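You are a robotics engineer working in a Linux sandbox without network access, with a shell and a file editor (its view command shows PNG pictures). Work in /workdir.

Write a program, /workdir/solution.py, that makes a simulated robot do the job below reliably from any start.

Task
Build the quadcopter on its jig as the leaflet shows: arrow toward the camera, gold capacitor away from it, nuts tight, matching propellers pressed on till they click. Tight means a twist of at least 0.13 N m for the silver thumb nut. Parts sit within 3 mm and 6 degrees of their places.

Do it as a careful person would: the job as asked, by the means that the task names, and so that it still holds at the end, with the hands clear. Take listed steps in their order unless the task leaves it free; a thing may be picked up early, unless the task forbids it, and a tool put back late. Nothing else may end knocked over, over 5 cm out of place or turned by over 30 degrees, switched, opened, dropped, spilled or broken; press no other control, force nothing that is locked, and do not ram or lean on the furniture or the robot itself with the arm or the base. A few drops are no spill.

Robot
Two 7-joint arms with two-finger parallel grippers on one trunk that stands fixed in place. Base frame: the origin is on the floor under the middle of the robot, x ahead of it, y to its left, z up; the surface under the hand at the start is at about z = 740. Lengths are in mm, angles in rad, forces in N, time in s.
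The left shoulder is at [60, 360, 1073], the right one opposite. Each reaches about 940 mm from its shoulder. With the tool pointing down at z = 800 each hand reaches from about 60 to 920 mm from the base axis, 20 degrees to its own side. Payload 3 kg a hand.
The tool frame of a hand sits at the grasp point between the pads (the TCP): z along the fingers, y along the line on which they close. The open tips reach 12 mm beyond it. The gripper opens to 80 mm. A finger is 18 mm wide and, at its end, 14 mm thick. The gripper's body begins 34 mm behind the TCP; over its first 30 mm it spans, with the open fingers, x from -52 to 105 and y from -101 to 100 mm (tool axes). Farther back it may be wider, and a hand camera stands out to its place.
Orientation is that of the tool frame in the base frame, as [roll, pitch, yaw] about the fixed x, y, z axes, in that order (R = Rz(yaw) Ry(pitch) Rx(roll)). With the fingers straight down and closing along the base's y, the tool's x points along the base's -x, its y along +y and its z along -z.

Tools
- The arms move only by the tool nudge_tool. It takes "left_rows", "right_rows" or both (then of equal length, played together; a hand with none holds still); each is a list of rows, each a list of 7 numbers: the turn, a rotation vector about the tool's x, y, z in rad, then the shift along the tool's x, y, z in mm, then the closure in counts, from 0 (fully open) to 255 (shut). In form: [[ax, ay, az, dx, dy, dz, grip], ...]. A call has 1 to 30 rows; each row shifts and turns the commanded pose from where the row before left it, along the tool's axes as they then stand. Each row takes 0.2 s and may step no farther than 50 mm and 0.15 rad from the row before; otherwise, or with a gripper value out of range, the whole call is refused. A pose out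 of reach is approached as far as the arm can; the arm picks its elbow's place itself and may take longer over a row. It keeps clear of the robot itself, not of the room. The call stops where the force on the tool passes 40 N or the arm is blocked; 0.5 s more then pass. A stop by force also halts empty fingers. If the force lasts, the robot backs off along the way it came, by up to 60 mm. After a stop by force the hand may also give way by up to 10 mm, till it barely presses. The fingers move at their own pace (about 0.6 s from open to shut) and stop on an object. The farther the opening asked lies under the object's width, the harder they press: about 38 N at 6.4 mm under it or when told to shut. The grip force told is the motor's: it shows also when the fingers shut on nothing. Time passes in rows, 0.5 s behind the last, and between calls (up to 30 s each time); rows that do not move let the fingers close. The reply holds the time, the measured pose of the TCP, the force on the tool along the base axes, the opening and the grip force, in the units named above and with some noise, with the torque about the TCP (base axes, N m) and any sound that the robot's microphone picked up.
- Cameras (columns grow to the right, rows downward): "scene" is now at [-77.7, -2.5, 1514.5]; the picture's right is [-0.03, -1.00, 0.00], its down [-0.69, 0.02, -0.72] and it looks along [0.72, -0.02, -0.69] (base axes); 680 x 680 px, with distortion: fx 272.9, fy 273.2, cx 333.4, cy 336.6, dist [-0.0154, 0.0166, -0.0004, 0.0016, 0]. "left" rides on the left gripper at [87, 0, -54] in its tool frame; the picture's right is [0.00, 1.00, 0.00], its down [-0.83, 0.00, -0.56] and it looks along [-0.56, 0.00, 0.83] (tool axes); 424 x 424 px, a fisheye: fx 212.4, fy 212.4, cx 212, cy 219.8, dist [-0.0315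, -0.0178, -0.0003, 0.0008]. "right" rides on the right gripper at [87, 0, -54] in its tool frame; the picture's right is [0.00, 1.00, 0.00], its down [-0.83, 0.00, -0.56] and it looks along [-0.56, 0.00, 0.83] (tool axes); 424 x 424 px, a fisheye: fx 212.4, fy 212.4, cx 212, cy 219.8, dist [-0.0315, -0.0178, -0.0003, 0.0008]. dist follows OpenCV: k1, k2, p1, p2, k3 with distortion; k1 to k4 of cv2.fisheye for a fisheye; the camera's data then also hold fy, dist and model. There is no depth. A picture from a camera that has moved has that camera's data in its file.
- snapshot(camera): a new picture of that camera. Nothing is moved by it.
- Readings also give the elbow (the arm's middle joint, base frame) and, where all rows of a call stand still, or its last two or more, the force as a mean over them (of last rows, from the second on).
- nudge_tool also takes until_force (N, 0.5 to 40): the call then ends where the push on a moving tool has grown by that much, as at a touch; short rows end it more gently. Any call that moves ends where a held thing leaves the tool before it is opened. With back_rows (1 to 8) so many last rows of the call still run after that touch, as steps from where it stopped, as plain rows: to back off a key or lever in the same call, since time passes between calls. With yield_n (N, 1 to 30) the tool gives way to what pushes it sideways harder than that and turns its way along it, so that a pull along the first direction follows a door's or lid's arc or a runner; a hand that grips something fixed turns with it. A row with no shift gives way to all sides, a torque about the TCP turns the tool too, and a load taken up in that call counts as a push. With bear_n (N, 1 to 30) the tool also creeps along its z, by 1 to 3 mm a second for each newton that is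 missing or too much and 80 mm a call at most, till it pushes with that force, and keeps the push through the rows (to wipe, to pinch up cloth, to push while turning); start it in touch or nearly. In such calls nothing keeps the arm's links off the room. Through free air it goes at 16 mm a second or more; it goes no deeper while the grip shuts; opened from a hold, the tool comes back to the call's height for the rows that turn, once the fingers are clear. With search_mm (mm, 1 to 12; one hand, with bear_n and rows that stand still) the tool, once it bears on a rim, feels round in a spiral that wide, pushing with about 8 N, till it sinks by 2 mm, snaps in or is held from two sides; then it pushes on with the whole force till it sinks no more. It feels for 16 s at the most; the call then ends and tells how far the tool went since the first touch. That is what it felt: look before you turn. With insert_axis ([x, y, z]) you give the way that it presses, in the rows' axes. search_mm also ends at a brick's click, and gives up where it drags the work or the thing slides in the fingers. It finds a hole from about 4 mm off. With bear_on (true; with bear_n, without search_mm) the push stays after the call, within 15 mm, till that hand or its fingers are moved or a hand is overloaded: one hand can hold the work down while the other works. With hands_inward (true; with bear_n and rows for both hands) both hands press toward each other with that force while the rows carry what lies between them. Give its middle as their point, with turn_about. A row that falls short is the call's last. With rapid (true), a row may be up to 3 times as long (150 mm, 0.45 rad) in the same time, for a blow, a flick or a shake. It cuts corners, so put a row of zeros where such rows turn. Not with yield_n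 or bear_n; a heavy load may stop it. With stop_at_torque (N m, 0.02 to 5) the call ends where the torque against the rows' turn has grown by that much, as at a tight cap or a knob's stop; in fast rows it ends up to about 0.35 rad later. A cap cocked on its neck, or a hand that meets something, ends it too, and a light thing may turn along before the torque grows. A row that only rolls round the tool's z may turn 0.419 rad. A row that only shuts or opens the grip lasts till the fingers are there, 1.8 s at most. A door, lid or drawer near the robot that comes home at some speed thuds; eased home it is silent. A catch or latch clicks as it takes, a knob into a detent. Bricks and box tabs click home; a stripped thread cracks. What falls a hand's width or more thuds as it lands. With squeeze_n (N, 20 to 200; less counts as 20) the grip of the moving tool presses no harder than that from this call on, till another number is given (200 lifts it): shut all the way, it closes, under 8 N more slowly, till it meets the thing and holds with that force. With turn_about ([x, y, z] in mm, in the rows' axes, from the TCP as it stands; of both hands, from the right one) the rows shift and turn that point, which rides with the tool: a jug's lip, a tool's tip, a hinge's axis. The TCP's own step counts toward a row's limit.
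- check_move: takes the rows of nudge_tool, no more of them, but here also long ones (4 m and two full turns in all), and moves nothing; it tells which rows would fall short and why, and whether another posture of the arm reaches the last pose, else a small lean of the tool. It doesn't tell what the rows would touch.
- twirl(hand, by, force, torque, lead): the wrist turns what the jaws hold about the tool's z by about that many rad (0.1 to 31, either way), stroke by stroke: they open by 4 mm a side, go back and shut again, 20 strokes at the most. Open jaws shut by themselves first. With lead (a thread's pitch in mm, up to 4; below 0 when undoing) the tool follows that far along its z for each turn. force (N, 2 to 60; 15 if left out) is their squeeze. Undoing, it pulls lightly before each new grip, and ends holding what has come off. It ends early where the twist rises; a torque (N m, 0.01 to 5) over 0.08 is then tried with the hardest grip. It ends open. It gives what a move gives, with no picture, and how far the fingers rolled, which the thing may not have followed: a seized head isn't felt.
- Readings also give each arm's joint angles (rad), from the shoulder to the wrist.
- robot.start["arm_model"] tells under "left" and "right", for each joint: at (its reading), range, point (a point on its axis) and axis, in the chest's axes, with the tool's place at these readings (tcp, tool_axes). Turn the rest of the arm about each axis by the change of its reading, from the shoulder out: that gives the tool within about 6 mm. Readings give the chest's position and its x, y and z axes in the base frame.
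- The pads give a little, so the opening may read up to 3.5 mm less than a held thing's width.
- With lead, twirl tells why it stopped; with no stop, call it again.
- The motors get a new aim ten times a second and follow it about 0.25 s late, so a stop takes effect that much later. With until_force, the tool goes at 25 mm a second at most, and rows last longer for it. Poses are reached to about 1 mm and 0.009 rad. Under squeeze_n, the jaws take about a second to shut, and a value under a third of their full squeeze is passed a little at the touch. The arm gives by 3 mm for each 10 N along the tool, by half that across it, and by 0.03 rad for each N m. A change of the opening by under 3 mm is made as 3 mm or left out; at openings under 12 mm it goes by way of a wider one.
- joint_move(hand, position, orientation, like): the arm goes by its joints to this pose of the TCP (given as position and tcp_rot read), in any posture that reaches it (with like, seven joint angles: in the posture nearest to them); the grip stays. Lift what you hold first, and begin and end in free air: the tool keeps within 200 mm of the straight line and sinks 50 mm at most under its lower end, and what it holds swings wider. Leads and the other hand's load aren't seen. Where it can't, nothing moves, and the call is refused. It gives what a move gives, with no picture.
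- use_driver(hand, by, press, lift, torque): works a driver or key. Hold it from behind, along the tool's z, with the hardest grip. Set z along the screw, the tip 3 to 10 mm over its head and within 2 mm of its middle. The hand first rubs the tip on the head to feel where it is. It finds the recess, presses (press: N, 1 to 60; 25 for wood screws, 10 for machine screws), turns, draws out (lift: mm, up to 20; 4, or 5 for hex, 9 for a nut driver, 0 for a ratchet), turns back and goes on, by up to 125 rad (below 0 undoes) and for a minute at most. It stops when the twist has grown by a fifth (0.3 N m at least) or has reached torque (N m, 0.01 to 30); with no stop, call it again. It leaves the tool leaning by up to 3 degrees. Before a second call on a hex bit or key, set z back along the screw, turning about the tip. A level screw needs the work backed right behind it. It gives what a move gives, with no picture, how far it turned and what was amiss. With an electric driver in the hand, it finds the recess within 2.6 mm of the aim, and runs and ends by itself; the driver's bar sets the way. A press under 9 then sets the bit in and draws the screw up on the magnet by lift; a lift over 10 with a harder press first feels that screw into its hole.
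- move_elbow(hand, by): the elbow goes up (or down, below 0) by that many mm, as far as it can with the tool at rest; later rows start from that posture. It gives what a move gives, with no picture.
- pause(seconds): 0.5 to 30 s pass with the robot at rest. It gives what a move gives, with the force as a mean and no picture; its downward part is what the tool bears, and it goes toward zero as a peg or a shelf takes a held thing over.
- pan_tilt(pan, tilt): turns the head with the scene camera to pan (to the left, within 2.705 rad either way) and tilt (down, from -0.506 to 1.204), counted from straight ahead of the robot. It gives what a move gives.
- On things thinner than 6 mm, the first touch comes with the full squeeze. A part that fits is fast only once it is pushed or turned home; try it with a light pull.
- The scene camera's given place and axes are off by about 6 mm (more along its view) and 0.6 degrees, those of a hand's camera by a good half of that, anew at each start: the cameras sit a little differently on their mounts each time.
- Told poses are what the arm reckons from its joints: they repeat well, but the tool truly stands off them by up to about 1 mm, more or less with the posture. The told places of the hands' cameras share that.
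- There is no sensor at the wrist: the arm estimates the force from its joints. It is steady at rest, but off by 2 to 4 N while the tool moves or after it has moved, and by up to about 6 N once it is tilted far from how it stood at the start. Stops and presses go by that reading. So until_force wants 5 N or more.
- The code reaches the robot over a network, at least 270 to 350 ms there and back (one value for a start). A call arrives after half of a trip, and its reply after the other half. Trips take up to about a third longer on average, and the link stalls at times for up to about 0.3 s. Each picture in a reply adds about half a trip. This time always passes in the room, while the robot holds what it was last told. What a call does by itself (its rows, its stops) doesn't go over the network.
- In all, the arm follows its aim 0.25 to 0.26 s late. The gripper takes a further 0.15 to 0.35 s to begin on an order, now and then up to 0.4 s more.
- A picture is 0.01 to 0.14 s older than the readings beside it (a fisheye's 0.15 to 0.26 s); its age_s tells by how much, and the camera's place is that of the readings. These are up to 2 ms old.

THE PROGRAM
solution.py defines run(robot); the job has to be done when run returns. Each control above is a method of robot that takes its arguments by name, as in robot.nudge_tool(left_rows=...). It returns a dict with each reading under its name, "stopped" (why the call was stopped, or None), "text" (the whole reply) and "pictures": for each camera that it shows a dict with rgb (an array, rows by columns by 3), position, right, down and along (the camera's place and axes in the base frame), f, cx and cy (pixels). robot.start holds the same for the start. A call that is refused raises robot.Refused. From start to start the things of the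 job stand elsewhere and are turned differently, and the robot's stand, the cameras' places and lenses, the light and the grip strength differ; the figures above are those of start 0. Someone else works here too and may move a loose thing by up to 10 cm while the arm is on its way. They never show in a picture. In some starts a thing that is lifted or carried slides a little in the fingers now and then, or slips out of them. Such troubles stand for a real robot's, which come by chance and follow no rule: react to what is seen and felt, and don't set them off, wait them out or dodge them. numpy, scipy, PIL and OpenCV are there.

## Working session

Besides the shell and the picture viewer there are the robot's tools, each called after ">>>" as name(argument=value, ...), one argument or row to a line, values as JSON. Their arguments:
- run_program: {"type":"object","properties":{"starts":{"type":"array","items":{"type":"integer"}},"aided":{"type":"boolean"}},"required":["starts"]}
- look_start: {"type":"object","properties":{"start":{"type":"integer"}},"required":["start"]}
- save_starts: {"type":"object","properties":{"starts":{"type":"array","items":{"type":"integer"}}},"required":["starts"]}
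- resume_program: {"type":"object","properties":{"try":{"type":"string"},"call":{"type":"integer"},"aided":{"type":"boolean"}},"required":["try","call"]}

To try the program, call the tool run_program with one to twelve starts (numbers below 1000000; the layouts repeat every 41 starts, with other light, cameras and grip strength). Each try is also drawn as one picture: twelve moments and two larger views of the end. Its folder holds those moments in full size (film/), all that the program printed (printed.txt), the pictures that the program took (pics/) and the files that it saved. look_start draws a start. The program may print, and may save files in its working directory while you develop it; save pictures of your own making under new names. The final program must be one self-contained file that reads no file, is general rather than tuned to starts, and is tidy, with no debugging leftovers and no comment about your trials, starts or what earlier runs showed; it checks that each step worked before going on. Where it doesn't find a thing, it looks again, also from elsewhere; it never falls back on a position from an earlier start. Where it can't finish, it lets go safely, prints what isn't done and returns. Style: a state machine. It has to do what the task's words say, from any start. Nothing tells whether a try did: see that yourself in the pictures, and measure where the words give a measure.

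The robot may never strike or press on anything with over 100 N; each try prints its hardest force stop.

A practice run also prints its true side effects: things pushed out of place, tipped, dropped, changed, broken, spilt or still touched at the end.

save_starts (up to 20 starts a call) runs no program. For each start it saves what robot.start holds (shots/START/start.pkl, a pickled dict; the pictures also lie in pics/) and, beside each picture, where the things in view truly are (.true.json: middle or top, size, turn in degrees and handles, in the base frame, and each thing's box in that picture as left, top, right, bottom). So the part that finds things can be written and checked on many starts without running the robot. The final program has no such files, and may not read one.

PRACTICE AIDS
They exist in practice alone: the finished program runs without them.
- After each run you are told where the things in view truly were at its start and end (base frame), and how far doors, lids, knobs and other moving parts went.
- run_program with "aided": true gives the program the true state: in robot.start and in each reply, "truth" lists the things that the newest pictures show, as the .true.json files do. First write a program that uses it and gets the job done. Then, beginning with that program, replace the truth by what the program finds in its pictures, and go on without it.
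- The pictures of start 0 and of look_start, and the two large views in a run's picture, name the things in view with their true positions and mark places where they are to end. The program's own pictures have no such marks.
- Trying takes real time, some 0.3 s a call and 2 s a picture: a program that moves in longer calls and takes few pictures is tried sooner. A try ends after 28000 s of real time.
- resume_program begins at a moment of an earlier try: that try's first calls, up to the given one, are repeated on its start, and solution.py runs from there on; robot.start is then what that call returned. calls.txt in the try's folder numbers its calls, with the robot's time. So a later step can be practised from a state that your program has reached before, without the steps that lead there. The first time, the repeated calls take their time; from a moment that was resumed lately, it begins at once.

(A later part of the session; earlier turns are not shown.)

>>> run_program(
  starts=[57,62,65,72,75,79,80,82],
  aided=true,
)

```text
start 57: the program ran to its end; ended at 3084 s after 1133 calls; force stops 0; side effects: none; picture: runs/027_start57/film.png
truly, at the start (base frame, mm): orange motor arm middle [662.0, 428.0, 778.0], turned -3.0 degrees; green motor arm middle [659.0, 368.0, 778.0], turned -3.0 degrees; orange motor arm middle [654.0, 248.0, 778.0], turned -3.0 degrees; green motor arm middle [656.0, 308.0, 778.0], turned -3.0 degrees; speed controller middle [745.0, -264.0, 763.0], turned -90.0 degrees; flight controller middle [831.0, -264.0, 763.0], turned -90.0 degrees; top plate middle [792.0, -389.0, 765.0], turned -90.0 degrees; red sleeve middle [661.0, -249.0, 763.0], turned -90.0 degrees; red sleeve middle [661.0, -309.0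, 763.0], turned -90.0 degrees; red sleeve middle [661.0, -369.0, 763.0], turned -90.0 degrees; red sleeve middle [662.0, -429.0, 763.0], turned -90.0 degrees; small orange propeller middle [813.0, 350.0, 750.0], turned 13.0 degrees; small green propeller middle [834.0, 449.0, 750.0], turned 21.0 degrees; small orange propeller middle [937.0, 273.0, 750.0], turned -2.0 degrees; small green propeller middle [815.0, 173.0, 750.0], turned 19.0 degrees; silver thumb nut middle [596.0, -250.0, 755.0], turned -180.0 degrees
truly, at the end (base frame, mm): orange motor arm middle [697.0, 54.0, 780.0], turned 135.0 degrees; green motor arm middle [696.0, -54.0, 780.0], turned -136.0 degrees; orange motor arm middle [803.0, -53.0, 780.0], turned -44.0 degrees; green motor arm middle [803.0, 54.0, 780.0], turned 46.0 degrees; speed controller middle [753.0, 0.0, 774.0], turned -90.0 degrees; flight controller middle [749.0, 0.0, 783.0], turned -90.0 degrees; top plate middle [750.0, 0.0, 806.0], turned -90.0 degrees; red sleeve middle [781.0, -32.0, 784.0], turned -118.0 degrees; red sleeve middle [717.0, -32.0, 784.0], turned -71.0 degrees; red sleeve middle [718.0, 32.0, 784.0], turned -102.0 degrees; small orange propeller middle [662.0, 89.0, 797.0], turned -45.0 degrees; small green propeller middle [836.0, 90.0, 797.0], turned 47.0 degrees; small orange propeller middle [839.0, -87.0, 797.0], turned -46.0 degrees; small green propeller middle [661.0, -88.0, 797.0], turned 43.0 degrees; silver thumb nut middle [782.0, 32.0, 809.0], turned 143.0 degrees; silver thumb nut middle [782.0, -32.0, 809.0], turned 116.0 degrees
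near left nut: the part isn't where it was seen
near left nut: the part isn't where it was seen
near left nut: there is no way to take the part where it lies
The quadcopter is built.

start 62: the program ran to its end; ended at 3603 s after 1475 calls; force stops 0; side effects: none; picture: runs/027_start62/film.png
truly, at the start (base frame, mm): orange motor arm middle [680.0, 352.0, 778.0], turned -1.0 degrees; green motor arm middle [679.0, 292.0, 778.0], turned -1.0 degrees; orange motor arm middle [677.0, 172.0, 778.0], turned -1.0 degrees; green motor arm middle [678.0, 232.0, 778.0], turned -1.0 degrees; speed controller middle [793.0, -215.0, 763.0], turned -82.0 degrees; flight controller middle [879.0, -203.0, 763.0], turned -82.0 degrees; top plate middle [856.0, -332.0, 765.0], turned -82.0 degrees; red sleeve middle [708.0, -211.0, 763.0], turned -82.0 degrees; red sleeve middle [716.0, -270.0, 763.0], turned -82.0 degrees; red sleeve middle [724.0, -330.0, 763.0], turned -82.0 degrees; red sleeve middle [732.0, -389.0, 763.0], turned -82.0 degrees; small orange propeller middle [911.0, 365.0, 750.0], turned -2.0 degrees; small green propeller middle [852.0, 438.0, 750.0], turned 30.0 degrees; small orange propeller middle [910.0, 295.0, 750.0], turned -9.0 degrees; small green propeller middle [889.0, 131.0, 750.0], turned -31.0 degrees; silver thumb nut middle [644.0, -219.0, 755.0], turned -172.0 degrees
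truly, at the end (base frame, mm): orange motor arm middle [698.0, 55.0, 780.0], turned 132.0 degrees; green motor arm middle [696.0, -54.0, 780.0], turned -136.0 degrees; orange motor arm middle [803.0, -54.0, 780.0], turned -45.0 degrees; green motor arm middle [803.0, 53.0, 780.0], turned 46.0 degrees; speed controller middle [754.0, -1.0, 774.0], turned -90.0 degrees; flight controller middle [750.0, -1.0, 783.0], turned -90.0 degrees; top plate middle [750.0, 0.0, 806.0], turned -91.0 degrees; red sleeve middle [782.0, 31.0, 784.0], turned -76.0 degrees; red sleeve middle [782.0, -33.0, 784.0], turned -109.0 degrees; red sleeve middle [717.0, -32.0, 784.0], turned -69.0 degrees; red sleeve middle [719.0, 32.0, 784.0], turned -93.0 degrees; small orange propeller middle [590.0, 60.0, 750.0], turned 45.0 degrees; small green propeller middle [852.0, 438.0, 750.0], turned 30.0 degrees; small orange propeller middle [838.0, -89.0, 797.0], turned 135.0 degrees; small green propeller middle [661.0, -88.0, 797.0], turned 45.0 degrees; silver thumb nut middle [782.0, 31.0, 809.0], turned 162.0 degrees
near right nut: the part isn't where it was seen
near right propeller: the part doesn't seem to sit on its seat
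near left propeller: the part doesn't go down on its posts
near left propeller: the part doesn't go down on its posts
near left propeller: the part doesn't go down on its posts
near left propeller: the part doesn't go down on its posts
near left propeller: the part doesn't go down on its posts
near left propeller: the part doesn't go down on its posts
near left propeller: the part doesn't go down on its posts
near left propeller: the part doesn't go down on its posts
Not done: near left propeller, far left propeller

start 65: the program ran to its end; ended at 2417 s after 937 calls; force stops 0; side effects: none; picture: runs/027_start65/film.png
truly, at the start (base frame, mm): orange motor arm middle [651.0, 442.0, 778.0], turned -4.0 degrees; green motor arm middle [647.0, 382.0, 778.0], turned -4.0 degrees; orange motor arm middle [640.0, 263.0, 778.0], turned -4.0 degrees; green motor arm middle [643.0, 322.0, 778.0], turned -4.0 degrees; speed controller middle [821.0, -253.0, 763.0], turned -88.0 degrees; flight controller middle [907.0, -250.0, 763.0], turned -88.0 degrees; top plate middle [871.0, -377.0, 765.0], turned -88.0 degrees; red sleeve middle [736.0, -241.0, 763.0], turned -88.0 degrees; red sleeve middle [738.0, -301.0, 763.0], turned -88.0 degrees; red sleeve middle [740.0, -361.0, 763.0], turned -88.0 degrees; red sleeve middle [742.0, -421.0, 763.0], turned -88.0 degrees; small orange propeller middle [802.0, 366.0, 750.0], turned -1.0 degrees; small green propeller middle [807.0, 457.0, 750.0], turned -30.0 degrees; small orange propeller middle [812.0, 294.0, 750.0], turned -26.0 degrees; small green propeller middle [851.0, 121.0, 750.0], turned -40.0 degrees; silver thumb nut middle [671.0, -243.0, 755.0], turned -178.0 degrees
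truly, at the end (base frame, mm): orange motor arm middle [697.0, 53.0, 780.0], turned 135.0 degrees; green motor arm middle [696.0, -54.0, 780.0], turned -135.0 degrees; orange motor arm middle [804.0, -53.0, 780.0], turned -44.0 degrees; green motor arm middle [804.0, 53.0, 780.0], turned 44.0 degrees; speed controller middle [754.0, 0.0, 774.0], turned -90.0 degrees; flight controller middle [750.0, 0.0, 783.0], turned -90.0 degrees; top plate middle [750.0, 0.0, 806.0], turned -90.0 degrees; red sleeve middle [781.0, -32.0, 784.0], turned -102.0 degrees; red sleeve middle [717.0, -33.0, 784.0], turned -71.0 degrees; red sleeve middle [718.0, 32.0, 784.0], turned -102.0 degrees; small orange propeller middle [662.0, 88.0, 797.0], turned -45.0 degrees; small green propeller middle [839.0, 87.0, 797.0], turned 45.0 degrees; small orange propeller middle [839.0, -87.0, 797.0], turned -45.0 degrees; small green propeller middle [661.0, -89.0, 797.0], turned 45.0 degrees; silver thumb nut middle [782.0, 31.0, 809.0], turned 165.0 degrees; silver thumb nut middle [782.0, -33.0, 809.0], turned 131.0 degrees
The quadcopter is built.

start 72: the program ran to its end; ended at 3428 s after 1330 calls; force stops 0; side effects: none; picture: runs/027_start72/film.png
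truly, at the start (base frame, mm): orange motor arm middle [658.0, 411.0, 778.0], turned 3.0 degrees; green motor arm middle [661.0, 351.0, 778.0], turned 3.0 degrees; orange motor arm middle [667.0, 231.0, 778.0], turned 3.0 degrees; green motor arm middle [664.0, 291.0, 778.0], turned 3.0 degrees; speed controller middle [761.0, -266.0, 763.0], turned -83.0 degrees; flight controller middle [847.0, -256.0, 763.0], turned -83.0 degrees; top plate middle [821.0, -385.0, 765.0], turned -83.0 degrees; red sleeve middle [676.0, -261.0, 763.0], turned -83.0 degrees; red sleeve middle [683.0, -320.0, 763.0], turned -83.0 degrees; red sleeve middle [690.0, -380.0, 763.0], turned -83.0 degrees; red sleeve middle [697.0, -440.0, 763.0], turned -83.0 degrees; small orange propeller middle [875.0, 338.0, 750.0], turned 12.0 degrees; small green propeller middle [902.0, 423.0, 750.0], turned 21.0 degrees; small orange propeller middle [851.0, 165.0, 750.0], turned 0.0 degrees; small green propeller middle [796.0, 120.0, 750.0], turned -3.0 degrees; silver thumb nut middle [612.0, -268.0, 755.0], turned -173.0 degrees
truly, at the end (base frame, mm): orange motor arm middle [803.0, -54.0, 780.0], turned -45.0 degrees; green motor arm middle [695.0, -53.0, 780.0], turned -136.0 degrees; orange motor arm middle [697.0, 54.0, 780.0], turned 134.0 degrees; green motor arm middle [805.0, 51.0, 780.0], turned 42.0 degrees; speed controller middle [754.0, -1.0, 774.0], turned -91.0 degrees; flight controller middle [750.0, 0.0, 783.0], turned -91.0 degrees; top plate middle [750.0, 0.0, 806.0], turned -91.0 degrees; red sleeve middle [782.0, 31.0, 784.0], turned -86.0 degrees; red sleeve middle [782.0, -33.0, 784.0], turned -102.0 degrees; red sleeve middle [718.0, -32.0, 784.0], turned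 -69.0 degrees; red sleeve middle [719.0, 32.0, 784.0], turned -87.0 degrees; small orange propeller middle [663.0, 89.0, 797.0], turned -45.0 degrees; small green propeller middle [842.0, 84.0, 797.0], turned 44.0 degrees; small orange propeller middle [838.0, -89.0, 797.0], turned 135.0 degrees; small green propeller middle [660.0, -87.0, 797.0], turned -137.0 degrees; silver thumb nut middle [782.0, 31.0, 809.0], turned 162.0 degrees
far right motor arm: the part slipped out of the fingers
near left motor arm: the part isn't where it was seen
far right propeller: the part doesn't seem to sit on its seat
near right propeller: the part doesn't seem to sit on its seat
near left propeller: the part doesn't seem to sit on its seat
The quadcopter is built.

start 75: the program ran to its end; ended at 2409 s after 944 calls; force stops 0; side effects: none; picture: runs/027_start75/film.png
truly, at the start (base frame, mm): orange motor arm middle [656.0, 405.0, 778.0], turned 4.0 degrees; green motor arm middle [661.0, 346.0, 778.0], turned 4.0 degrees; orange motor arm middle [669.0, 226.0, 778.0], turned 4.0 degrees; green motor arm middle [665.0, 286.0, 778.0], turned 4.0 degrees; speed controller middle [816.0, -250.0, 763.0], turned -85.0 degrees; flight controller middle [901.0, -242.0, 763.0], turned -85.0 degrees; top plate middle [873.0, -370.0, 765.0], turned -85.0 degrees; red sleeve middle [731.0, -242.0, 763.0], turned -85.0 degrees; red sleeve middle [736.0, -302.0, 763.0], turned -85.0 degrees; red sleeve middle [741.0, -362.0, 763.0], turned -85.0 degrees; red sleeve middle [747.0, -422.0, 763.0], turned -85.0 degrees; small orange propeller middle [826.0, 336.0, 750.0], turned -2.0 degrees; small green propeller middle [936.0, 402.0, 750.0], turned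 -23.0 degrees; small orange propeller middle [826.0, 290.0, 750.0], turned -1.0 degrees; small green propeller middle [759.0, 134.0, 750.0], turned -23.0 degrees; silver thumb nut middle [666.0, -248.0, 755.0], turned -175.0 degrees
truly, at the end (base frame, mm): orange motor arm middle [696.0, 54.0, 780.0], turned 135.0 degrees; green motor arm middle [696.0, -54.0, 780.0], turned -135.0 degrees; orange motor arm middle [804.0, -53.0, 780.0], turned -44.0 degrees; green motor arm middle [803.0, 54.0, 780.0], turned 45.0 degrees; speed controller middle [753.0, 0.0, 774.0], turned -90.0 degrees; flight controller middle [749.0, 0.0, 783.0], turned -90.0 degrees; top plate middle [750.0, 0.0, 806.0], turned 0.0 degrees; red sleeve middle [781.0, 32.0, 784.0], turned -86.0 degrees; red sleeve middle [782.0, -32.0, 784.0], turned -110.0 degrees; red sleeve middle [717.0, -32.0, 784.0], turned -65.0 degrees; red sleeve middle [718.0, 32.0, 784.0], turned -94.0 degrees; small orange propeller middle [662.0, 88.0, 797.0], turned -45.0 degrees; small green propeller middle [837.0, 89.0, 797.0], turned 45.0 degrees; small orange propeller middle [839.0, -87.0, 797.0], turned -44.0 degrees; small green propeller middle [661.0, -89.0, 797.0], turned 44.0 degrees; silver thumb nut middle [782.0, 32.0, 809.0], turned 161.0 degrees
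far right motor arm: the part slipped out of the fingers
far right motor arm: the part lies differently than it seemed
far right motor arm: the part lies differently than it seemed
top plate: the hand didn't get over the seat
The quadcopter is built.

start 79: the program ran to its end; ended at 3442 s after 1316 calls; force stops 0; side effects: none; picture: runs/027_start79/film.png
truly, at the start (base frame, mm): orange motor arm middle [662.0, 377.0, 778.0], turned 4.0 degrees; green motor arm middle [666.0, 317.0, 778.0], turned 4.0 degrees; orange motor arm middle [675.0, 198.0, 778.0], turned 4.0 degrees; green motor arm middle [671.0, 258.0, 778.0], turned 4.0 degrees; speed controller middle [773.0, -252.0, 763.0], turned -92.0 degrees; flight controller middle [859.0, -254.0, 763.0], turned -92.0 degrees; top plate middle [816.0, -378.0, 765.0], turned -92.0 degrees; red sleeve middle [690.0, -234.0, 763.0], turned -92.0 degrees; red sleeve middle [688.0, -294.0, 763.0], turned -92.0 degrees; red sleeve middle [686.0, -354.0, 763.0], turned -92.0 degrees; red sleeve middle [685.0, -414.0, 763.0], turned -92.0 degrees; small orange propeller middle [863.0, 369.0, 750.0], turned 0.0 degrees; small green propeller middle [846.0, 437.0, 750.0], turned -27.0 degrees; small orange propeller middle [913.0, 278.0, 750.0], turned -1.0 degrees; small green propeller middle [820.0, 129.0, 750.0], turned -31.0 degrees; silver thumb nut middle [625.0, -233.0, 755.0], turned 178.0 degrees
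truly, at the end (base frame, mm): orange motor arm middle [698.0, 54.0, 780.0], turned 134.0 degrees; green motor arm middle [695.0, -54.0, 780.0], turned -136.0 degrees; orange motor arm middle [803.0, -54.0, 780.0], turned -45.0 degrees; green motor arm middle [804.0, 53.0, 780.0], turned 45.0 degrees; speed controller middle [754.0, -1.0, 774.0], turned -91.0 degrees; flight controller middle [750.0, -1.0, 783.0], turned -91.0 degrees; top plate middle [750.0, 0.0, 806.0], turned -91.0 degrees; red sleeve middle [782.0, 31.0, 784.0], turned -84.0 degrees; red sleeve middle [781.0, -33.0, 784.0], turned -146.0 degrees; red sleeve middle [717.0, -32.0, 784.0], turned -77.0 degrees; red sleeve middle [719.0, 32.0, 784.0], turned -108.0 degrees; small orange propeller middle [664.0, 90.0, 797.0], turned -46.0 degrees; small green propeller middle [838.0, 88.0, 797.0], turned 45.0 degrees; small orange propeller middle [838.0, -89.0, 797.0], turned -49.0 degrees; small green propeller middle [660.0, -88.0, 797.0], turned 42.0 degrees; silver thumb nut middle [783.0, 31.0, 809.0], turned 145.0 degrees
far right propeller: the hand didn't get over the seat
far right propeller: the hand didn't get over the seat
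far right propeller: the hand didn't get over the seat
far right propeller: the part lies differently than it seemed
far right propeller: the hand didn't get over the seat
far right propeller: the part doesn't seem to sit on its seat
near right propeller: the part doesn't seem to sit on its seat
near left propeller: the part doesn't seem to sit on its seat
far left propeller: the part doesn't seem to sit on its seat
The quadcopter is built.

start 80: the program ran to its end; ended at 2206 s after 823 calls; force stops 0; side effects: none; picture: runs/027_start80/film.png
truly, at the start (base frame, mm): orange motor arm middle [657.0, 363.0, 778.0], turned 0.0 degrees; green motor arm middle [657.0, 303.0, 778.0], turned 0.0 degrees; orange motor arm middle [657.0, 183.0, 778.0], turned 0.0 degrees; green motor arm middle [657.0, 243.0, 778.0], turned 0.0 degrees; speed controller middle [807.0, -294.0, 763.0], turned -111.0 degrees; flight controller middle [887.0, -325.0, 763.0], turned -111.0 degrees; top plate middle [804.0, -427.0, 765.0], turned -111.0 degrees; red sleeve middle [734.0, -249.0, 763.0], turned -111.0 degrees; red sleeve middle [712.0, -305.0, 763.0], turned -111.0 degrees; red sleeve middle [690.0, -361.0, 763.0], turned -111.0 degrees; red sleeve middle [668.0, -417.0, 763.0], turned -111.0 degrees; small orange propeller middle [828.0, 346.0, 750.0], turned 3.0 degrees; small green propeller middle [701.0, 441.0, 750.0], turned -6.0 degrees; small orange propeller middle [827.0, 274.0, 750.0], turned 7.0 degrees; small green propeller middle [814.0, 113.0, 750.0], turned 20.0 degrees; silver thumb nut middle [673.0, -226.0, 755.0], turned 159.0 degrees
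truly, at the end (base frame, mm): orange motor arm middle [696.0, 54.0, 780.0], turned 135.0 degrees; green motor arm middle [696.0, -54.0, 780.0], turned -135.0 degrees; orange motor arm middle [804.0, -53.0, 780.0], turned -44.0 degrees; green motor arm middle [804.0, 54.0, 780.0], turned 44.0 degrees; speed controller middle [754.0, 0.0, 774.0], turned -90.0 degrees; flight controller middle [750.0, 0.0, 783.0], turned -90.0 degrees; top plate middle [749.0, 0.0, 806.0], turned -90.0 degrees; red sleeve middle [781.0, -32.0, 784.0], turned -128.0 degrees; red sleeve middle [718.0, -32.0, 784.0], turned -98.0 degrees; red sleeve middle [718.0, 32.0, 784.0], turned -125.0 degrees; small orange propeller middle [661.0, 89.0, 797.0], turned -45.0 degrees; small green propeller middle [839.0, 88.0, 797.0], turned 45.0 degrees; small orange propeller middle [839.0, -87.0, 797.0], turned 135.0 degrees; small green propeller middle [661.0, -89.0, 797.0], turned 45.0 degrees; silver thumb nut middle [782.0, 32.0, 809.0], turned 132.0 degrees; silver thumb nut middle [718.0, -32.0, 809.0], turned 133.0 degrees
far right nut: the part isn't where it was seen
The quadcopter is built.

start 82: the program ran to its end; ended at 2533 s after 906 calls; force stops 0; side effects: none; picture: runs/027_start82/film.png
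truly, at the start (base frame, mm): orange motor arm middle [670.0, 366.0, 778.0], turned -5.0 degrees; green motor arm middle [665.0, 306.0, 778.0], turned -5.0 degrees; orange motor arm middle [655.0, 187.0, 778.0], turned -5.0 degrees; green motor arm middle [660.0, 247.0, 778.0], turned -5.0 degrees; speed controller middle [828.0, -231.0, 763.0], turned -98.0 degrees; flight controller middle [913.0, -244.0, 763.0], turned -98.0 degrees; top plate middle [855.0, -362.0, 765.0], turned -98.0 degrees; red sleeve middle [747.0, -204.0, 763.0], turned -98.0 degrees; red sleeve middle [738.0, -263.0, 763.0], turned -98.0 degrees; red sleeve middle [729.0, -323.0, 763.0], turned -98.0 degrees; red sleeve middle [720.0, -382.0, 763.0], turned -98.0 degrees; small orange propeller middle [893.0, 338.0, 750.0], turned 6.0 degrees; small green propeller middle [807.0, 455.0, 750.0], turned 6.0 degrees; small orange propeller middle [840.0, 158.0, 750.0], turned 24.0 degrees; small green propeller middle [837.0, 268.0, 750.0], turned 16.0 degrees; silver thumb nut middle [682.0, -194.0, 755.0], turned 172.0 degrees
truly, at the end (base frame, mm): orange motor arm middle [696.0, 53.0, 780.0], turned 135.0 degrees; green motor arm middle [696.0, -55.0, 780.0], turned -135.0 degrees; orange motor arm middle [804.0, -53.0, 780.0], turned -43.0 degrees; green motor arm middle [803.0, 53.0, 780.0], turned 45.0 degrees; speed controller middle [754.0, -1.0, 774.0], turned -90.0 degrees; flight controller middle [750.0, -1.0, 783.0], turned -90.0 degrees; top plate middle [749.0, 0.0, 806.0], turned -90.0 degrees; red sleeve middle [782.0, -33.0, 784.0], turned -124.0 degrees; red sleeve middle [718.0, -33.0, 784.0], turned -112.0 degrees; red sleeve middle [718.0, 31.0, 784.0],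 turned -112.0 degrees; small orange propeller middle [661.0, 87.0, 797.0], turned -45.0 degrees; small green propeller middle [837.0, 88.0, 797.0], turned 46.0 degrees; small orange propeller middle [840.0, -87.0, 797.0], turned -45.0 degrees; small green propeller middle [662.0, -90.0, 797.0], turned 45.0 degrees; silver thumb nut middle [782.0, 32.0, 809.0], turned 133.0 degrees; silver thumb nut middle [782.0, -32.0, 809.0], turned 114.0 degrees
near left nut: the part isn't where it was seen
near left nut: the fingers didn't get round the part as they should
The quadcopter is built.
```

```bash
cd /workdir; for s in 57 62 65 72 75 79 80 82; do echo == $s; grep "OFFSETS\|PUSH\|^\[.*slacken\|'q'" runs/027_start$s/log.txt | cut -c1-130 | awk '/q.:/{n++; next} {print} END{print "odd q lines", n}' | head -24; done
```

```text
== 57
   OFFSETS frame [ 2.52  1.4  -0.15 -2.36] jig [ 2.69  1.42  0.15 -1.92] slack False round 0
[600] slacken far left nut (1877s cpu 182)
   OFFSETS frame [ 2.8   1.49 -0.22 -2.24] jig [4.34 2.69 1.96 0.26] slack True round 1
   PUSH [834.53  90.52] 2.8
   OFFSETS frame [ 2.26  1.12 -0.53 -2.49] jig [4.44 2.86 1.88 0.33] slack True round 1
   PUSH [834.48  90.62] 2.26
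   OFFSETS frame [ 2.38  1.24 -0.57 -2.6 ] jig [4.63 2.83 1.79 0.38] slack True round 1
   PUSH [834.23  90.64] 2.38
   OFFSETS frame [ 2.81  1.45 -0.3  -2.28] jig [4.54 2.75 1.93 0.36] slack True round 1
   PUSH [834.29  90.58] 2.81
   OFFSETS frame [ 2.97  1.33 -0.29 -2.13] jig [4.54 2.56 1.93 0.42] slack True round 1
   PUSH [834.21  90.5 ] 2.97
   OFFSETS frame [ 2.58  1.31 -0.48 -2.25] jig [ 0.73 -0.72 -1.8  -3.38] slack False round 1
[687] slacken far left nut (2130s cpu 188)
   OFFSETS frame [ 2.48  1.49 -0.37 -2.37] jig [4.38 2.83 1.87 0.42] slack True round 2
   PUSH [834.32  90.37] 2.48
   OFFSETS frame [ 2.49  1.21 -0.53 -2.3 ] jig [4.54 2.8  1.82 0.5 ] slack True round 2
   PUSH [834.18  90.46] 2.49
   OFFSETS frame [ 1.99  1.34 -0.49 -2.7 ] jig [4.38 3.06 1.89 0.33] slack True round 2
   PUSH [834.31  90.37] 1.99
   OFFSETS frame [ 2.89  1.67 -0.1  -2.15] jig [4.44 2.71 1.87 0.32] slack True round 2
   PUSH [834.3   90.44] 2.89
   OFFSETS frame [ 2.6   1.67 -0.26 -2.41] jig [4.43 3.05 1.96 0.25] slack True round 2
   PUSH [834.43  90.56] 2.6
== 62
   OFFSETS frame [ 3.69  0.74  0.58 -1.87] jig [ 1.16 -1.93 -1.53 -3.82] slack False round 0
[520] slacken far left nut (1780s cpu 84)
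   OFFSETS frame [ 3.82  0.98  0.62 -1.74] jig [5.14 1.99 2.18 0.12] slack True round 1
   PUSH [834.87  91.42] 3.82
   OFFSETS frame [ 3.55  1.05  0.51 -2.15] jig [5.16 2.26 2.29 0.  ] slack True round 1
   PUSH [834.86  91.43] 3.55
   OFFSETS frame [ 3.97  1.16  0.62 -1.88] jig [ 5.09  2.27  2.39 -0.12] slack True round 1
   PUSH [834.98  91.44] 3.97
   OFFSETS frame [ 3.98  1.49  0.88 -1.93] jig [ 5.27  2.22  2.15 -0.11] slack True round 1
   PUSH [834.73  91.46] 3.98
   OFFSETS frame [ 3.69  0.87  0.48 -1.95] jig [5.23 2.07 2.24 0.13] slack True round 1
   PUSH [834.68  91.35] 3.69
   OFFSETS frame [ 3.53  1.09  0.82 -2.27] jig [ 1.4  -1.6  -1.38 -3.89] slack False round 1
[614] slacken far left nut (1964s cpu 92)
   OFFSETS frame [ 3.77  1.32  0.74 -2.07] jig [ 5.12  2.3   2.31 -0.14] slack True round 2
   PUSH [834.8   91.32] 3.77
   OFFSETS frame [ 3.75  1.24  0.5  -2.09] jig [ 5.1   2.34  2.2  -0.15] slack True round 2
   PUSH [834.81  91.3 ] 3.75
   OFFSETS frame [ 3.91  1.07  0.53 -1.85] jig [5.26 2.15 2.2  0.08] slack True round 2
   PUSH [834.76  91.47] 3.91
   OFFSETS frame [ 3.72  1.32  0.53 -2.07] jig [ 5.25  2.56  2.12 -0.21] slack True round 2
   PUSH [834.81  91.51] 3.72
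   OFFSETS frame [ 3.5   1.3   0.55 -2.22] jig [ 5.17  2.49  2.13 -0.16] slack True round 2
   PUSH [834.79  91.39] 3.5
== 65
   OFFSETS frame [-0.71  1.85 -1.61  0.11] jig [-2.61 -0.19 -3.36 -1.48] slack False round 0
   PUSH [840.03  85.8 ] -1.77
   OFFSETS frame [-1.16  1.68 -1.71  0.03] jig [-2.88 -0.07 -3.34 -1.56] slack False round 1
   PUSH [840.21  85.59] -1.71
   OFFSETS frame [-0.78  2.18 -1.5  -0.02] jig [-0.98  1.49 -2.37 -0.39] slack False round 2
[551] slacken far right nut (1699s cpu 68)
   OFFSETS frame [-1.17  1.62 -1.7  -0.49] jig [0.83 3.78 0.27 1.32] slack True round 3
   PUSH [840.95 -85.69] 1.62
   OFFSETS frame [-1.05  1.69 -1.72 -0.28] jig [-1.09  2.06 -1.43 -0.41] slack True round 3
   PUSH [839.98 -87.15] 1.69
   OFFSETS frame [-1.25  1.41 -1.76 -0.49] jig [-2.44  0.47 -3.09 -2.07] slack True round 3
   PUSH [838.86 -88.28] 1.41
   OFFSETS frame [-1.11  1.57 -1.64 -0.29] jig [-2.5   0.41 -3.19 -2.07] slack True round 3
   PUSH [838.83 -88.33] 1.57
   OFFSETS frame [-1.22  1.4  -1.78 -0.31] jig [-2.59  0.54 -3.16 -2.19] slack True round 3
   PUSH [838.98 -88.3 ] 1.4
   OFFSETS frame [-1.18  1.41 -2.   -0.19] jig [-2.94  0.16 -3.53 -2.21] slack False round 3
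[671] slacken near right nut (1947s cpu 76)
   OFFSETS frame [-1.26  1.51 -1.83 -0.45] jig [0.99 4.39 0.52 1.26] slack True round 4
   PUSH [662.34 -88.79] -1.83
   OFFSETS frame [-0.7   2.11  0.17  0.24] jig [1.36 3.89 2.08 2.41] slack True round 4
   OFFSETS frame [-1.2   1.32 -0.11 -0.32] jig [-2.87  0.05 -1.66 -2.27] slack False round 4
   PUSH [840.69  86.09] -1.41
   OFFSETS frame [-0.85  2.14  0.23  0.18] jig [-1.46  1.37 -0.5  -0.39] slack False round 5
== 72
   OFFSETS frame [ 3.63  0.54 -1.09 -0.44] jig [ 1.73 -2.1  -3.36 -1.94] slack False round 0
[613] slacken far left nut (1757s cpu 99)
   OFFSETS frame [ 3.46  0.99 -0.98 -0.5 ] jig [5.25 2.02 0.62 1.85] slack True round 1
   PUSH [834.81  91.22] 3.46
   OFFSETS frame [ 3.    0.41 -1.4  -0.71] jig [5.32 1.88 0.61 2.12] slack True round 1
   PUSH [834.61  91.12] 3.0
   OFFSETS frame [ 3.25  1.01 -1.22 -0.7 ] jig [5.5  2.46 0.54 1.84] slack True round 1
   PUSH [834.52  91.29] 3.25
   OFFSETS frame [ 3.36  1.06 -1.05 -0.39] jig [5.41 2.32 0.6  2.03] slack True round 1
   PUSH [834.57  91.21] 3.36
   OFFSETS frame [ 2.91  0.48 -1.41 -0.66] jig [5.34 2.17 0.55 2.02] slack True round 1
   PUSH [834.61  91.15] 2.91
   OFFSETS frame [ 3.67  0.86 -1.02 -0.59] jig [ 1.68 -1.69 -3.24 -2.24] slack False round 1
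[699] slacken far left nut (1916s cpu 108)
   OFFSETS frame [ 3.16  0.76 -1.18 -0.69] jig [ 3.04  0.15 -0.88  0.09] slack True round 2
   PUSH [836.36  89.65] 3.16
   OFFSETS frame [ 2.31 -0.01 -1.79 -1.02] jig [ 3.22  0.07 -1.19  0.41] slack True round 2
   PUSH [835.99  89.54] 2.31
   OFFSETS frame [ 2.29 -0.24 -1.7  -0.99] jig [ 3.04  0.01 -0.87  0.33] slack True round 2
   PUSH [836.1   89.38] 2.29
   OFFSETS frame [ 2.79  0.52 -1.47 -0.73] jig [ 3.21  0.29 -1.07  0.32] slack True round 2
   PUSH [835.93  89.46] 2.79
   OFFSETS frame [ 2.9   0.9  -1.25 -0.57] jig [ 3.09  0.46 -0.95  0.36] slack True round 2
   PUSH [835.97  89.32] 2.9
== 75
   OFFSETS frame [ 0.69  1.28 -1.83 -0.37] jig [-1.87 -0.44 -3.22 -2.6 ] slack False round 0
   PUSH [839.4   86.78] -1.83
   OFFSETS frame [ 1.11  1.45 -1.76 -0.36] jig [-1.59 -0.62 -3.33 -2.54] slack False round 1
   PUSH [839.14  86.91] -1.98
   OFFSETS frame [ 0.81  1.29 -2.03 -0.19] jig [-1.67 -0.4  -3.39 -2.34] slack False round 2
[625] slacken near right nut (1756s cpu 84)
   OFFSETS frame [ 1.29  1.02 -2.26 -0.17] jig [ 2.39  1.69 -2.1   0.43] slack True round 3
   PUSH [659.23 -87.08] -2.26
   OFFSETS frame [ 0.98  0.62 -1.95 -0.36] jig [3.59 2.75 0.05 2.12] slack True round 3
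   PUSH [660.61 -88.74] -1.95
   OFFSETS frame [ 0.66  1.54  0.04 -0.49] jig [2.   3.53 2.57 1.38] slack True round 3
   OFFSETS frame [ 1.    0.87 -0.4  -0.35] jig [-0.36 -0.64 -2.17 -1.97] slack False round 3
   PUSH [838.14  87.66] -1.26
   OFFSETS frame [ 0.63  1.18 -0.13 -0.47] jig [-0.71  0.16 -0.41 -1.06] slack False round 4
odd q lines 
== 79
   OFFSETS frame [ 2.42  1.33 -0.02 -2.28] jig [ 0.05 -0.98 -1.47 -3.77] slack False round 0
[517] slacken far left nut (1694s cpu 73)
   OFFSETS frame [ 2.77  1.57  0.09 -2.11] jig [ 2.76  2.05  1.1  -1.59] slack True round 1
   PUSH [835.95  90.17] 2.77
   OFFSETS frame [ 2.66  1.54 -0.07 -2.21] jig [ 2.76  1.97  0.95 -1.51] slack True round 1
   PUSH [835.92  90.13] 2.66
   OFFSETS frame [ 3.03  1.59 -0.02 -1.97] jig [ 2.89  1.94  1.05 -1.4 ] slack True round 1
   PUSH [835.77  90.17] 3.03
   OFFSETS frame [ 3.06  1.94  0.33 -1.8 ] jig [ 2.73  2.    1.16 -1.38] slack True round 1
   PUSH [835.86  90.03] 3.06
   OFFSETS frame [ 2.53  1.47 -0.07 -2.27] jig [ 2.7   2.16  1.09 -1.64] slack True round 1
   PUSH [836.02  90.14] 2.53
   OFFSETS frame [ 2.2   1.07 -0.24 -2.45] jig [ 0.14 -0.7  -1.45 -3.94] slack False round 1
[598] slacken near left nut (1861s cpu 81)
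   OFFSETS frame [ 2.47  1.53 -0.1  -2.21] jig [3.6  2.8  2.32 0.06] slack True round 2
   PUSH [662.23  87.71] -2.21
   OFFSETS frame [ 3.04  1.29 -0.39 -0.78] jig [5.33 3.91 1.19 0.46] slack True round 2
   OFFSETS frame [ 2.44  0.96 -0.18 -0.69] jig [ 0.21 -0.92 -1.37 -2.21] slack False round 2
[680] slacken far left nut (2041s cpu 85)
   OFFSETS frame [ 2.72  1.81  0.31 -0.56] jig [ 1.84  1.21  0.67 -0.48] slack True round 3
   PUSH [836.56  89.47] 2.72
   OFFSETS frame [ 2.66  1.34 -0.06 -0.63] jig [ 1.89  0.95  0.54 -0.41] slack True round 3
   PUSH [836.46  89.44] 2.66
   OFFSETS frame [ 2.61  1.54  0.12 -0.56] jig [ 1.77  1.07  0.57 -0.49] slack True round 3
== 80
   OFFSETS frame [-1.07  1.55 -2.86  0.04] jig [-3.91 -0.57 -4.32 -2.12] slack False round 0
[523] slacken near right nut (1670s cpu 73)
   OFFSETS frame [-0.63  1.25 -3.25  0.07] jig [ 0.17  1.47 -3.96 -0.06] slack True round 1
   PUSH [658.23 -85.51] -3.25
   OFFSETS frame [-1.09  2.06 -2.64 -0.02] jig [-0.86  2.52 -1.64  0.75] slack True round 1
   PUSH [660.04 -86.98] -2.64
   OFFSETS frame [-0.95  1.46 -1.73 -0.19] jig [1.52 3.53 0.   1.94] slack True round 1
   PUSH [660.97 -88.38] -1.73
   OFFSETS frame [-1.03  1.25 -0.29 -0.11] jig [1.74 3.66 1.33 1.86] slack True round 1
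   OFFSETS frame [-0.92  1.45 -0.22 -0.15] jig [-2.33 -0.16 -2.46 -2.19] slack False round 1
   PUSH [839.94  87.21] -1.31
   OFFSETS frame [-1.58  1.76  0.02 -0.48] jig [-2.    1.94  0.34 -0.75] slack False round 2
odd q lines 
== 82
   OFFSETS frame [3.82 1.93 0.25 0.9 ] jig [ 2.09  0.34 -1.43 -0.91] slack False round 0
[522] slacken far left nut (1765s cpu 92)
   OFFSETS frame [3.82 2.11 0.21 0.7 ] jig [ 3.96  1.78 -0.56  0.39] slack True round 1
   PUSH [835.37  89.81] 3.82
   OFFSETS frame [2.62 2.25 0.23 0.7 ] jig [ 0.86  0.4  -1.9  -1.33] slack True round 1
   PUSH [837.63  87.69] 2.62
   OFFSETS frame [2.28 1.94 0.22 0.63] jig [ 0.61  0.05 -1.7  -1.06] slack True round 1
   PUSH [837.68  87.39] 2.28
   OFFSETS frame [2.23 2.01 0.26 0.58] jig [ 0.51  0.06 -1.61 -1.04] slack True round 1
   PUSH [837.71  87.29] 2.23
   OFFSETS frame [2.54 2.25 0.36 0.77] jig [ 0.59  0.26 -1.68 -1.22] slack True round 1
   PUSH [837.7   87.38] 2.54
   OFFSETS frame [0.88 1.99 0.09 0.73] jig [-1.23 -0.11 -1.91 -1.27] slack False round 1
[646] slacken far right nut (2135s cpu 100)
   OFFSETS frame [0.28 1.5  0.32 0.2 ] jig [1.4  3.4  2.55 1.64] slack True round 2
   PUSH [840.69 -86.94] 1.5
   OFFSETS frame [ 0.15  1.33 -0.33  0.15] jig [-0.08  1.28  0.44  0.73] slack True round 2
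   PUSH [839.25 -88.5 ] 1.33
   OFFSETS frame [ 0.08  1.35 -0.29  0.04] jig [-1.73 -0.03 -1.24 -1.33] slack True round 2
   PUSH [838.33 -89.43] 1.35
   OFFSETS frame [-0.11  0.85 -0.25 -0.11] jig [-1.86 -0.39 -1.38 -1.74] slack True round 2
   OFFSETS frame [ 0.45  1.07 -0.07  0.3 ] jig [-0.3   0.77  0.81  0.73] slack False round 2
odd q lines 
```

```bash
cd /workdir && grep -A8 -m2 "PUSH" runs/027_start57/log.txt | cut -c1-200; echo; grep -A12 -m2 "PUSH" runs/027_start75/log.txt | cut -c1-200; echo; grep -A10 -m4 "PUSH" runs/027_start65/log.txt | grep -v refine | cut -c1-200
```

```text
   PUSH [834.53  90.52] 2.8
   refine ['green motor arm'] [618, 620, 622] d [ 0.04  0.1   0.02 -0.   -0.    0.43] at [834.48  90.62 760.9   47.53] tilt 0 agreed 0.74
   refine ['orange motor arm'] [618, 620, 622] d [-0.06  0.18 -0.06 -0.    0.    0.09] at [839.7  -86.03 761.11 -43.19] tilt 0 agreed 0.85
   refine ['green motor arm'] [618, 620, 622] d [-0.04 -0.08  0.23 -0.    0.   -0.02] at [ 662.16  -90.42  761.38 -134.37] tilt 0 agreed 0.83
   refine ['orange motor arm'] [618, 620, 622] d [-0.02  0.07  0.05  0.    0.    0.04] at [661.76  87.61 761.28 134.34] tilt 0 agreed 0.83
   refine ['frame'] [618, 620, 622] d [-0.31 -0.45 -0.09  0.01  0.01  1.05] at [749.57  -0.6  739.67   1.02] tilt 0 agreed 0.69
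   OFFSETS frame [ 2.26  1.12 -0.53 -2.49] jig [4.44 2.86 1.88 0.33] slack True round 1
   TRUTH [('orange', [696.0, 53.0], 134.0), ('green ', [697.0, -55.0], -134.0), ('orange', [805.0, -52.0], -43.0), ('green ', [802.0, 55.0], 48.0), ('top pl', [750.0, 0.0], -89.0)]
   PUSH [834.48  90.62] 2.26
   refine ['green motor arm'] [626, 630, 632] d [-0.15  0.2   0.13 -0.   -0.    0.04] at [834.23  90.64 761.03  47.58] tilt 0 agreed 0.78
   refine ['orange motor arm'] [626, 630, 632] d [-0.09 -0.02 -0.03 -0.    0.   -0.08] at [839.62 -85.98 761.07 -43.27] tilt 0 agreed 0.83
   refine ['green motor arm'] [626, 630, 632] d [ 0.15 -0.09  0.14 -0.    0.    0.03] at [ 661.99  -90.46  761.53 -134.34] tilt 0 agreed 0.85
   refine ['orange motor arm'] [626, 630, 632] d [ 0.01  0.05 -0.18  0.   -0.   -0.01] at [661.72  87.58 761.1  134.33] tilt 0 agreed 0.86
   refine ['frame'] [626, 630, 632] d [-0.46 -0.52 -0.06  0.    0.01  1.06] at [749.42  -0.67 739.71   1.02] tilt 0 agreed 0.63
   OFFSETS frame [ 2.38  1.24 -0.57 -2.6 ] jig [4.63 2.83 1.79 0.38] slack True round 1
   TRUTH [('orange', [696.0, 53.0], 134.0), ('green ', [697.0, -55.0], -134.0), ('orange', [805.0, -52.0], -43.0), ('green ', [802.0, 55.0], 48.0), ('top pl', [750.0, 0.0], -89.0)]
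   PUSH [834.23  90.64] 2.38

   PUSH [839.4   86.78] -1.83
[602] true_up near left nut (1732s cpu 81)
   refine ['green motor arm'] [604, 606, 608] d [-0.1   0.28  0.01  0.   -0.    0.28] at [839.14  86.91 761.56  44.63] tilt 0 agreed 0.76
   refine ['orange motor arm'] [604, 606, 608] d [-0.1  -0.18 -0.05 -0.    0.    0.15] at [837.48 -89.13 761.8  -45.16] tilt 0 agreed 0.87
   refine ['green motor arm'] [604, 606, 608] d [ 0.06 -0.11  0.1  -0.    0.   -0.11] at [ 658.69  -85.87  762.22 -137.17] tilt 0 agreed 0.85
   refine ['orange motor arm'] [604, 606, 608] d [0.09 0.05 0.2  0.   0.01 0.02] at [663.78  89.75 762.28 133.73] tilt 0 agreed 0.88
   refine ['frame'] [604, 606, 608] d [ 0.44 -0.36 -0.14  0.    0.01 -0.98] at [750.04  -0.38 740.21  -1.09] tilt 0 agreed 0.71
   OFFSETS frame [ 1.11  1.45 -1.76 -0.36] jig [-1.59 -0.62 -3.33 -2.54] slack False round 1
   TRUTH [('orange', [698.0, 54.0], 134.0), ('green ', [695.0, -53.0], -137.0), ('orange', [803.0, -54.0], -45.0), ('green ', [804.0, 53.0], 44.0), ('top pl', [750.0, 0.0], -1.0)]
   PUSH [839.14  86.91] -1.98
[608] true_up near left nut (1739s cpu 83)
   refine ['green motor arm'] [610, 613, 615] d [-0.13 -0.08  0.07  0.    0.   -0.31] at [839.1   86.76 761.63  44.32] tilt 0 agreed 0.76
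   refine ['orange motor arm'] [610, 613, 615] d [ 0.06  0.23 -0.03  0.    0.   -0.08] at [837.69 -89.01 761.76 -45.24] tilt 0 agreed 0.89
   refine ['green motor arm'] [610, 613, 615] d [ 0.01 -0.06  0.26 -0.    0.01  0.07] at [ 658.65  -85.84  762.48 -137.1 ] tilt 0 agreed 0.87
   refine ['orange motor arm'] [610, 613, 615] d [-0.08  0.21  0.34  0.    0.   -0.06] at [663.69  89.54 762.62 133.68] tilt 0 agreed 0.88
   refine ['frame'] [610, 613, 615] d [ 0.55 -0.24  0.01 -0.    0.01 -0.88] at [750.16  -0.26 740.36  -0.99] tilt 0 agreed 0.72
   OFFSETS frame [ 0.81  1.29 -2.03 -0.19] jig [-1.67 -0.4  -3.39 -2.34] slack False round 2
   TRUTH [('orange', [698.0, 54.0], 134.0), ('green ', [695.0, -53.0], -137.0), ('orange', [803.0, -54.0], -45.0), ('green ', [804.0, 53.0], 44.0), ('top pl', [750.0, 0.0], -1.0)]
[615] choose_part near right nut (1746s cpu 84)
   plan right grip [ -0.    0.  -17.5   0.    0.    0. ] open 13 cost 2.7  twist -3 spare 70
[615] measure_part near right nut (1746s cpu 84)
   refine ['thumb nut'] [619, 621] d [ 0.05 -0.25  0.31  0.    0.   -0.47] at [716.7  -31.46 800.62  -5.32] tilt 0 agreed 0.96

   PUSH [840.03  85.8 ] -1.77
[510] true_up near left nut (1655s cpu 65)
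   OFFSETS frame [-1.16  1.68 -1.71  0.03] jig [-2.88 -0.07 -3.34 -1.56] slack False round 1
   TRUTH [('orange', [698.0, 54.0], 134.0), ('green ', [695.0, -53.0], -137.0), ('orange', [803.0, -54.0], -44.0), ('green ', [805.0, 52.0], 43.0), ('top pl', [750.0, 0.0], -91.0)]
   PUSH [840.21  85.59] -1.71
   #520 t1618.1 nudge_tool {'until_force': 7.0} -> p[838.6, 87.7, 798.7] F[-0.1, 1.7, -0.6] M[-0.22, 0.06, -0.12] g40.0/0.1 {}
   #521 t1620.5 nudge_tool {'until_force': 7.0} -> p[838.0, 87.9, 784.1] F[0.5, 1.2, -0.9] M[-0.23, 0.14, -0.01] g40.0/0.0 {}
[527] true_up near left nut (1680s cpu 66)
   OFFSETS frame [-0.78  2.18 -1.5  -0.02] jig [-0.98  1.49 -2.37 -0.39] slack False round 2
   TRUTH [('orange', [697.0, 54.0], 135.0), ('green ', [695.0, -53.0], -136.0), ('orange', [804.0, -53.0], -44.0), ('green ', [804.0, 53.0], 44.0), ('top pl', [750.0, 0.0], -90.0)]
--
   PUSH [840.95 -85.69] 1.62
   #570 t1717.7 nudge_tool {'until_force': 7.0} -> p[838.2, -89.4, 798.4] F[-2.2, 0.8, 3.3] M[0.01, -0.1, -0.15] g40.3/0.1 {}
   #571 t1720.1 nudge_tool {'until_force': 7.0} -> p[837.5, -89.0, 784.5] F[-1.3, -0.5, 2.1] M[0.03, -0.12, -0.13] g40.3/0.2 {}
   OFFSETS frame [-1.05  1.69 -1.72 -0.28] jig [-1.09  2.06 -1.43 -0.41] slack True round 3
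   TRUTH [('orange', [697.0, 53.0], 135.0), ('green ', [695.0, -54.0], -136.0), ('orange', [804.0, -53.0], -44.0), ('green ', [804.0, 53.0], 44.0), ('top pl', [750.0, 0.0], -90.0)]
   PUSH [839.98 -87.15] 1.69
   #587 t1751.5 nudge_tool {'until_force': 7.0} -> p[836.8, -89.8, 798.5] F[-1.4, 0.2, 1.5] M[-0.04, -0.1, 0.02] g40.0/0.1 {}
   #588 t1753.9 nudge_tool {'until_force': 7.0} -> p[837.1, -89.8, 784.9] F[-1.1, 0.3, 2.7] M[-0.09, -0.03, 0.08] g40.0/0.1 {}
   OFFSETS frame [-1.25  1.41 -1.76 -0.49] jig [-2.44  0.47 -3.09 -2.07] slack True round 3
   TRUTH [('orange', [697.0, 54.0], 134.0), ('green ', [695.0, -53.0], -137.0), ('orange', [803.0, -54.0], -44.0), ('green ', [804.0, 52.0], 43.0), ('top pl', [750.0, 0.0], -91.0)]
   PUSH [838.86 -88.28] 1.41
```

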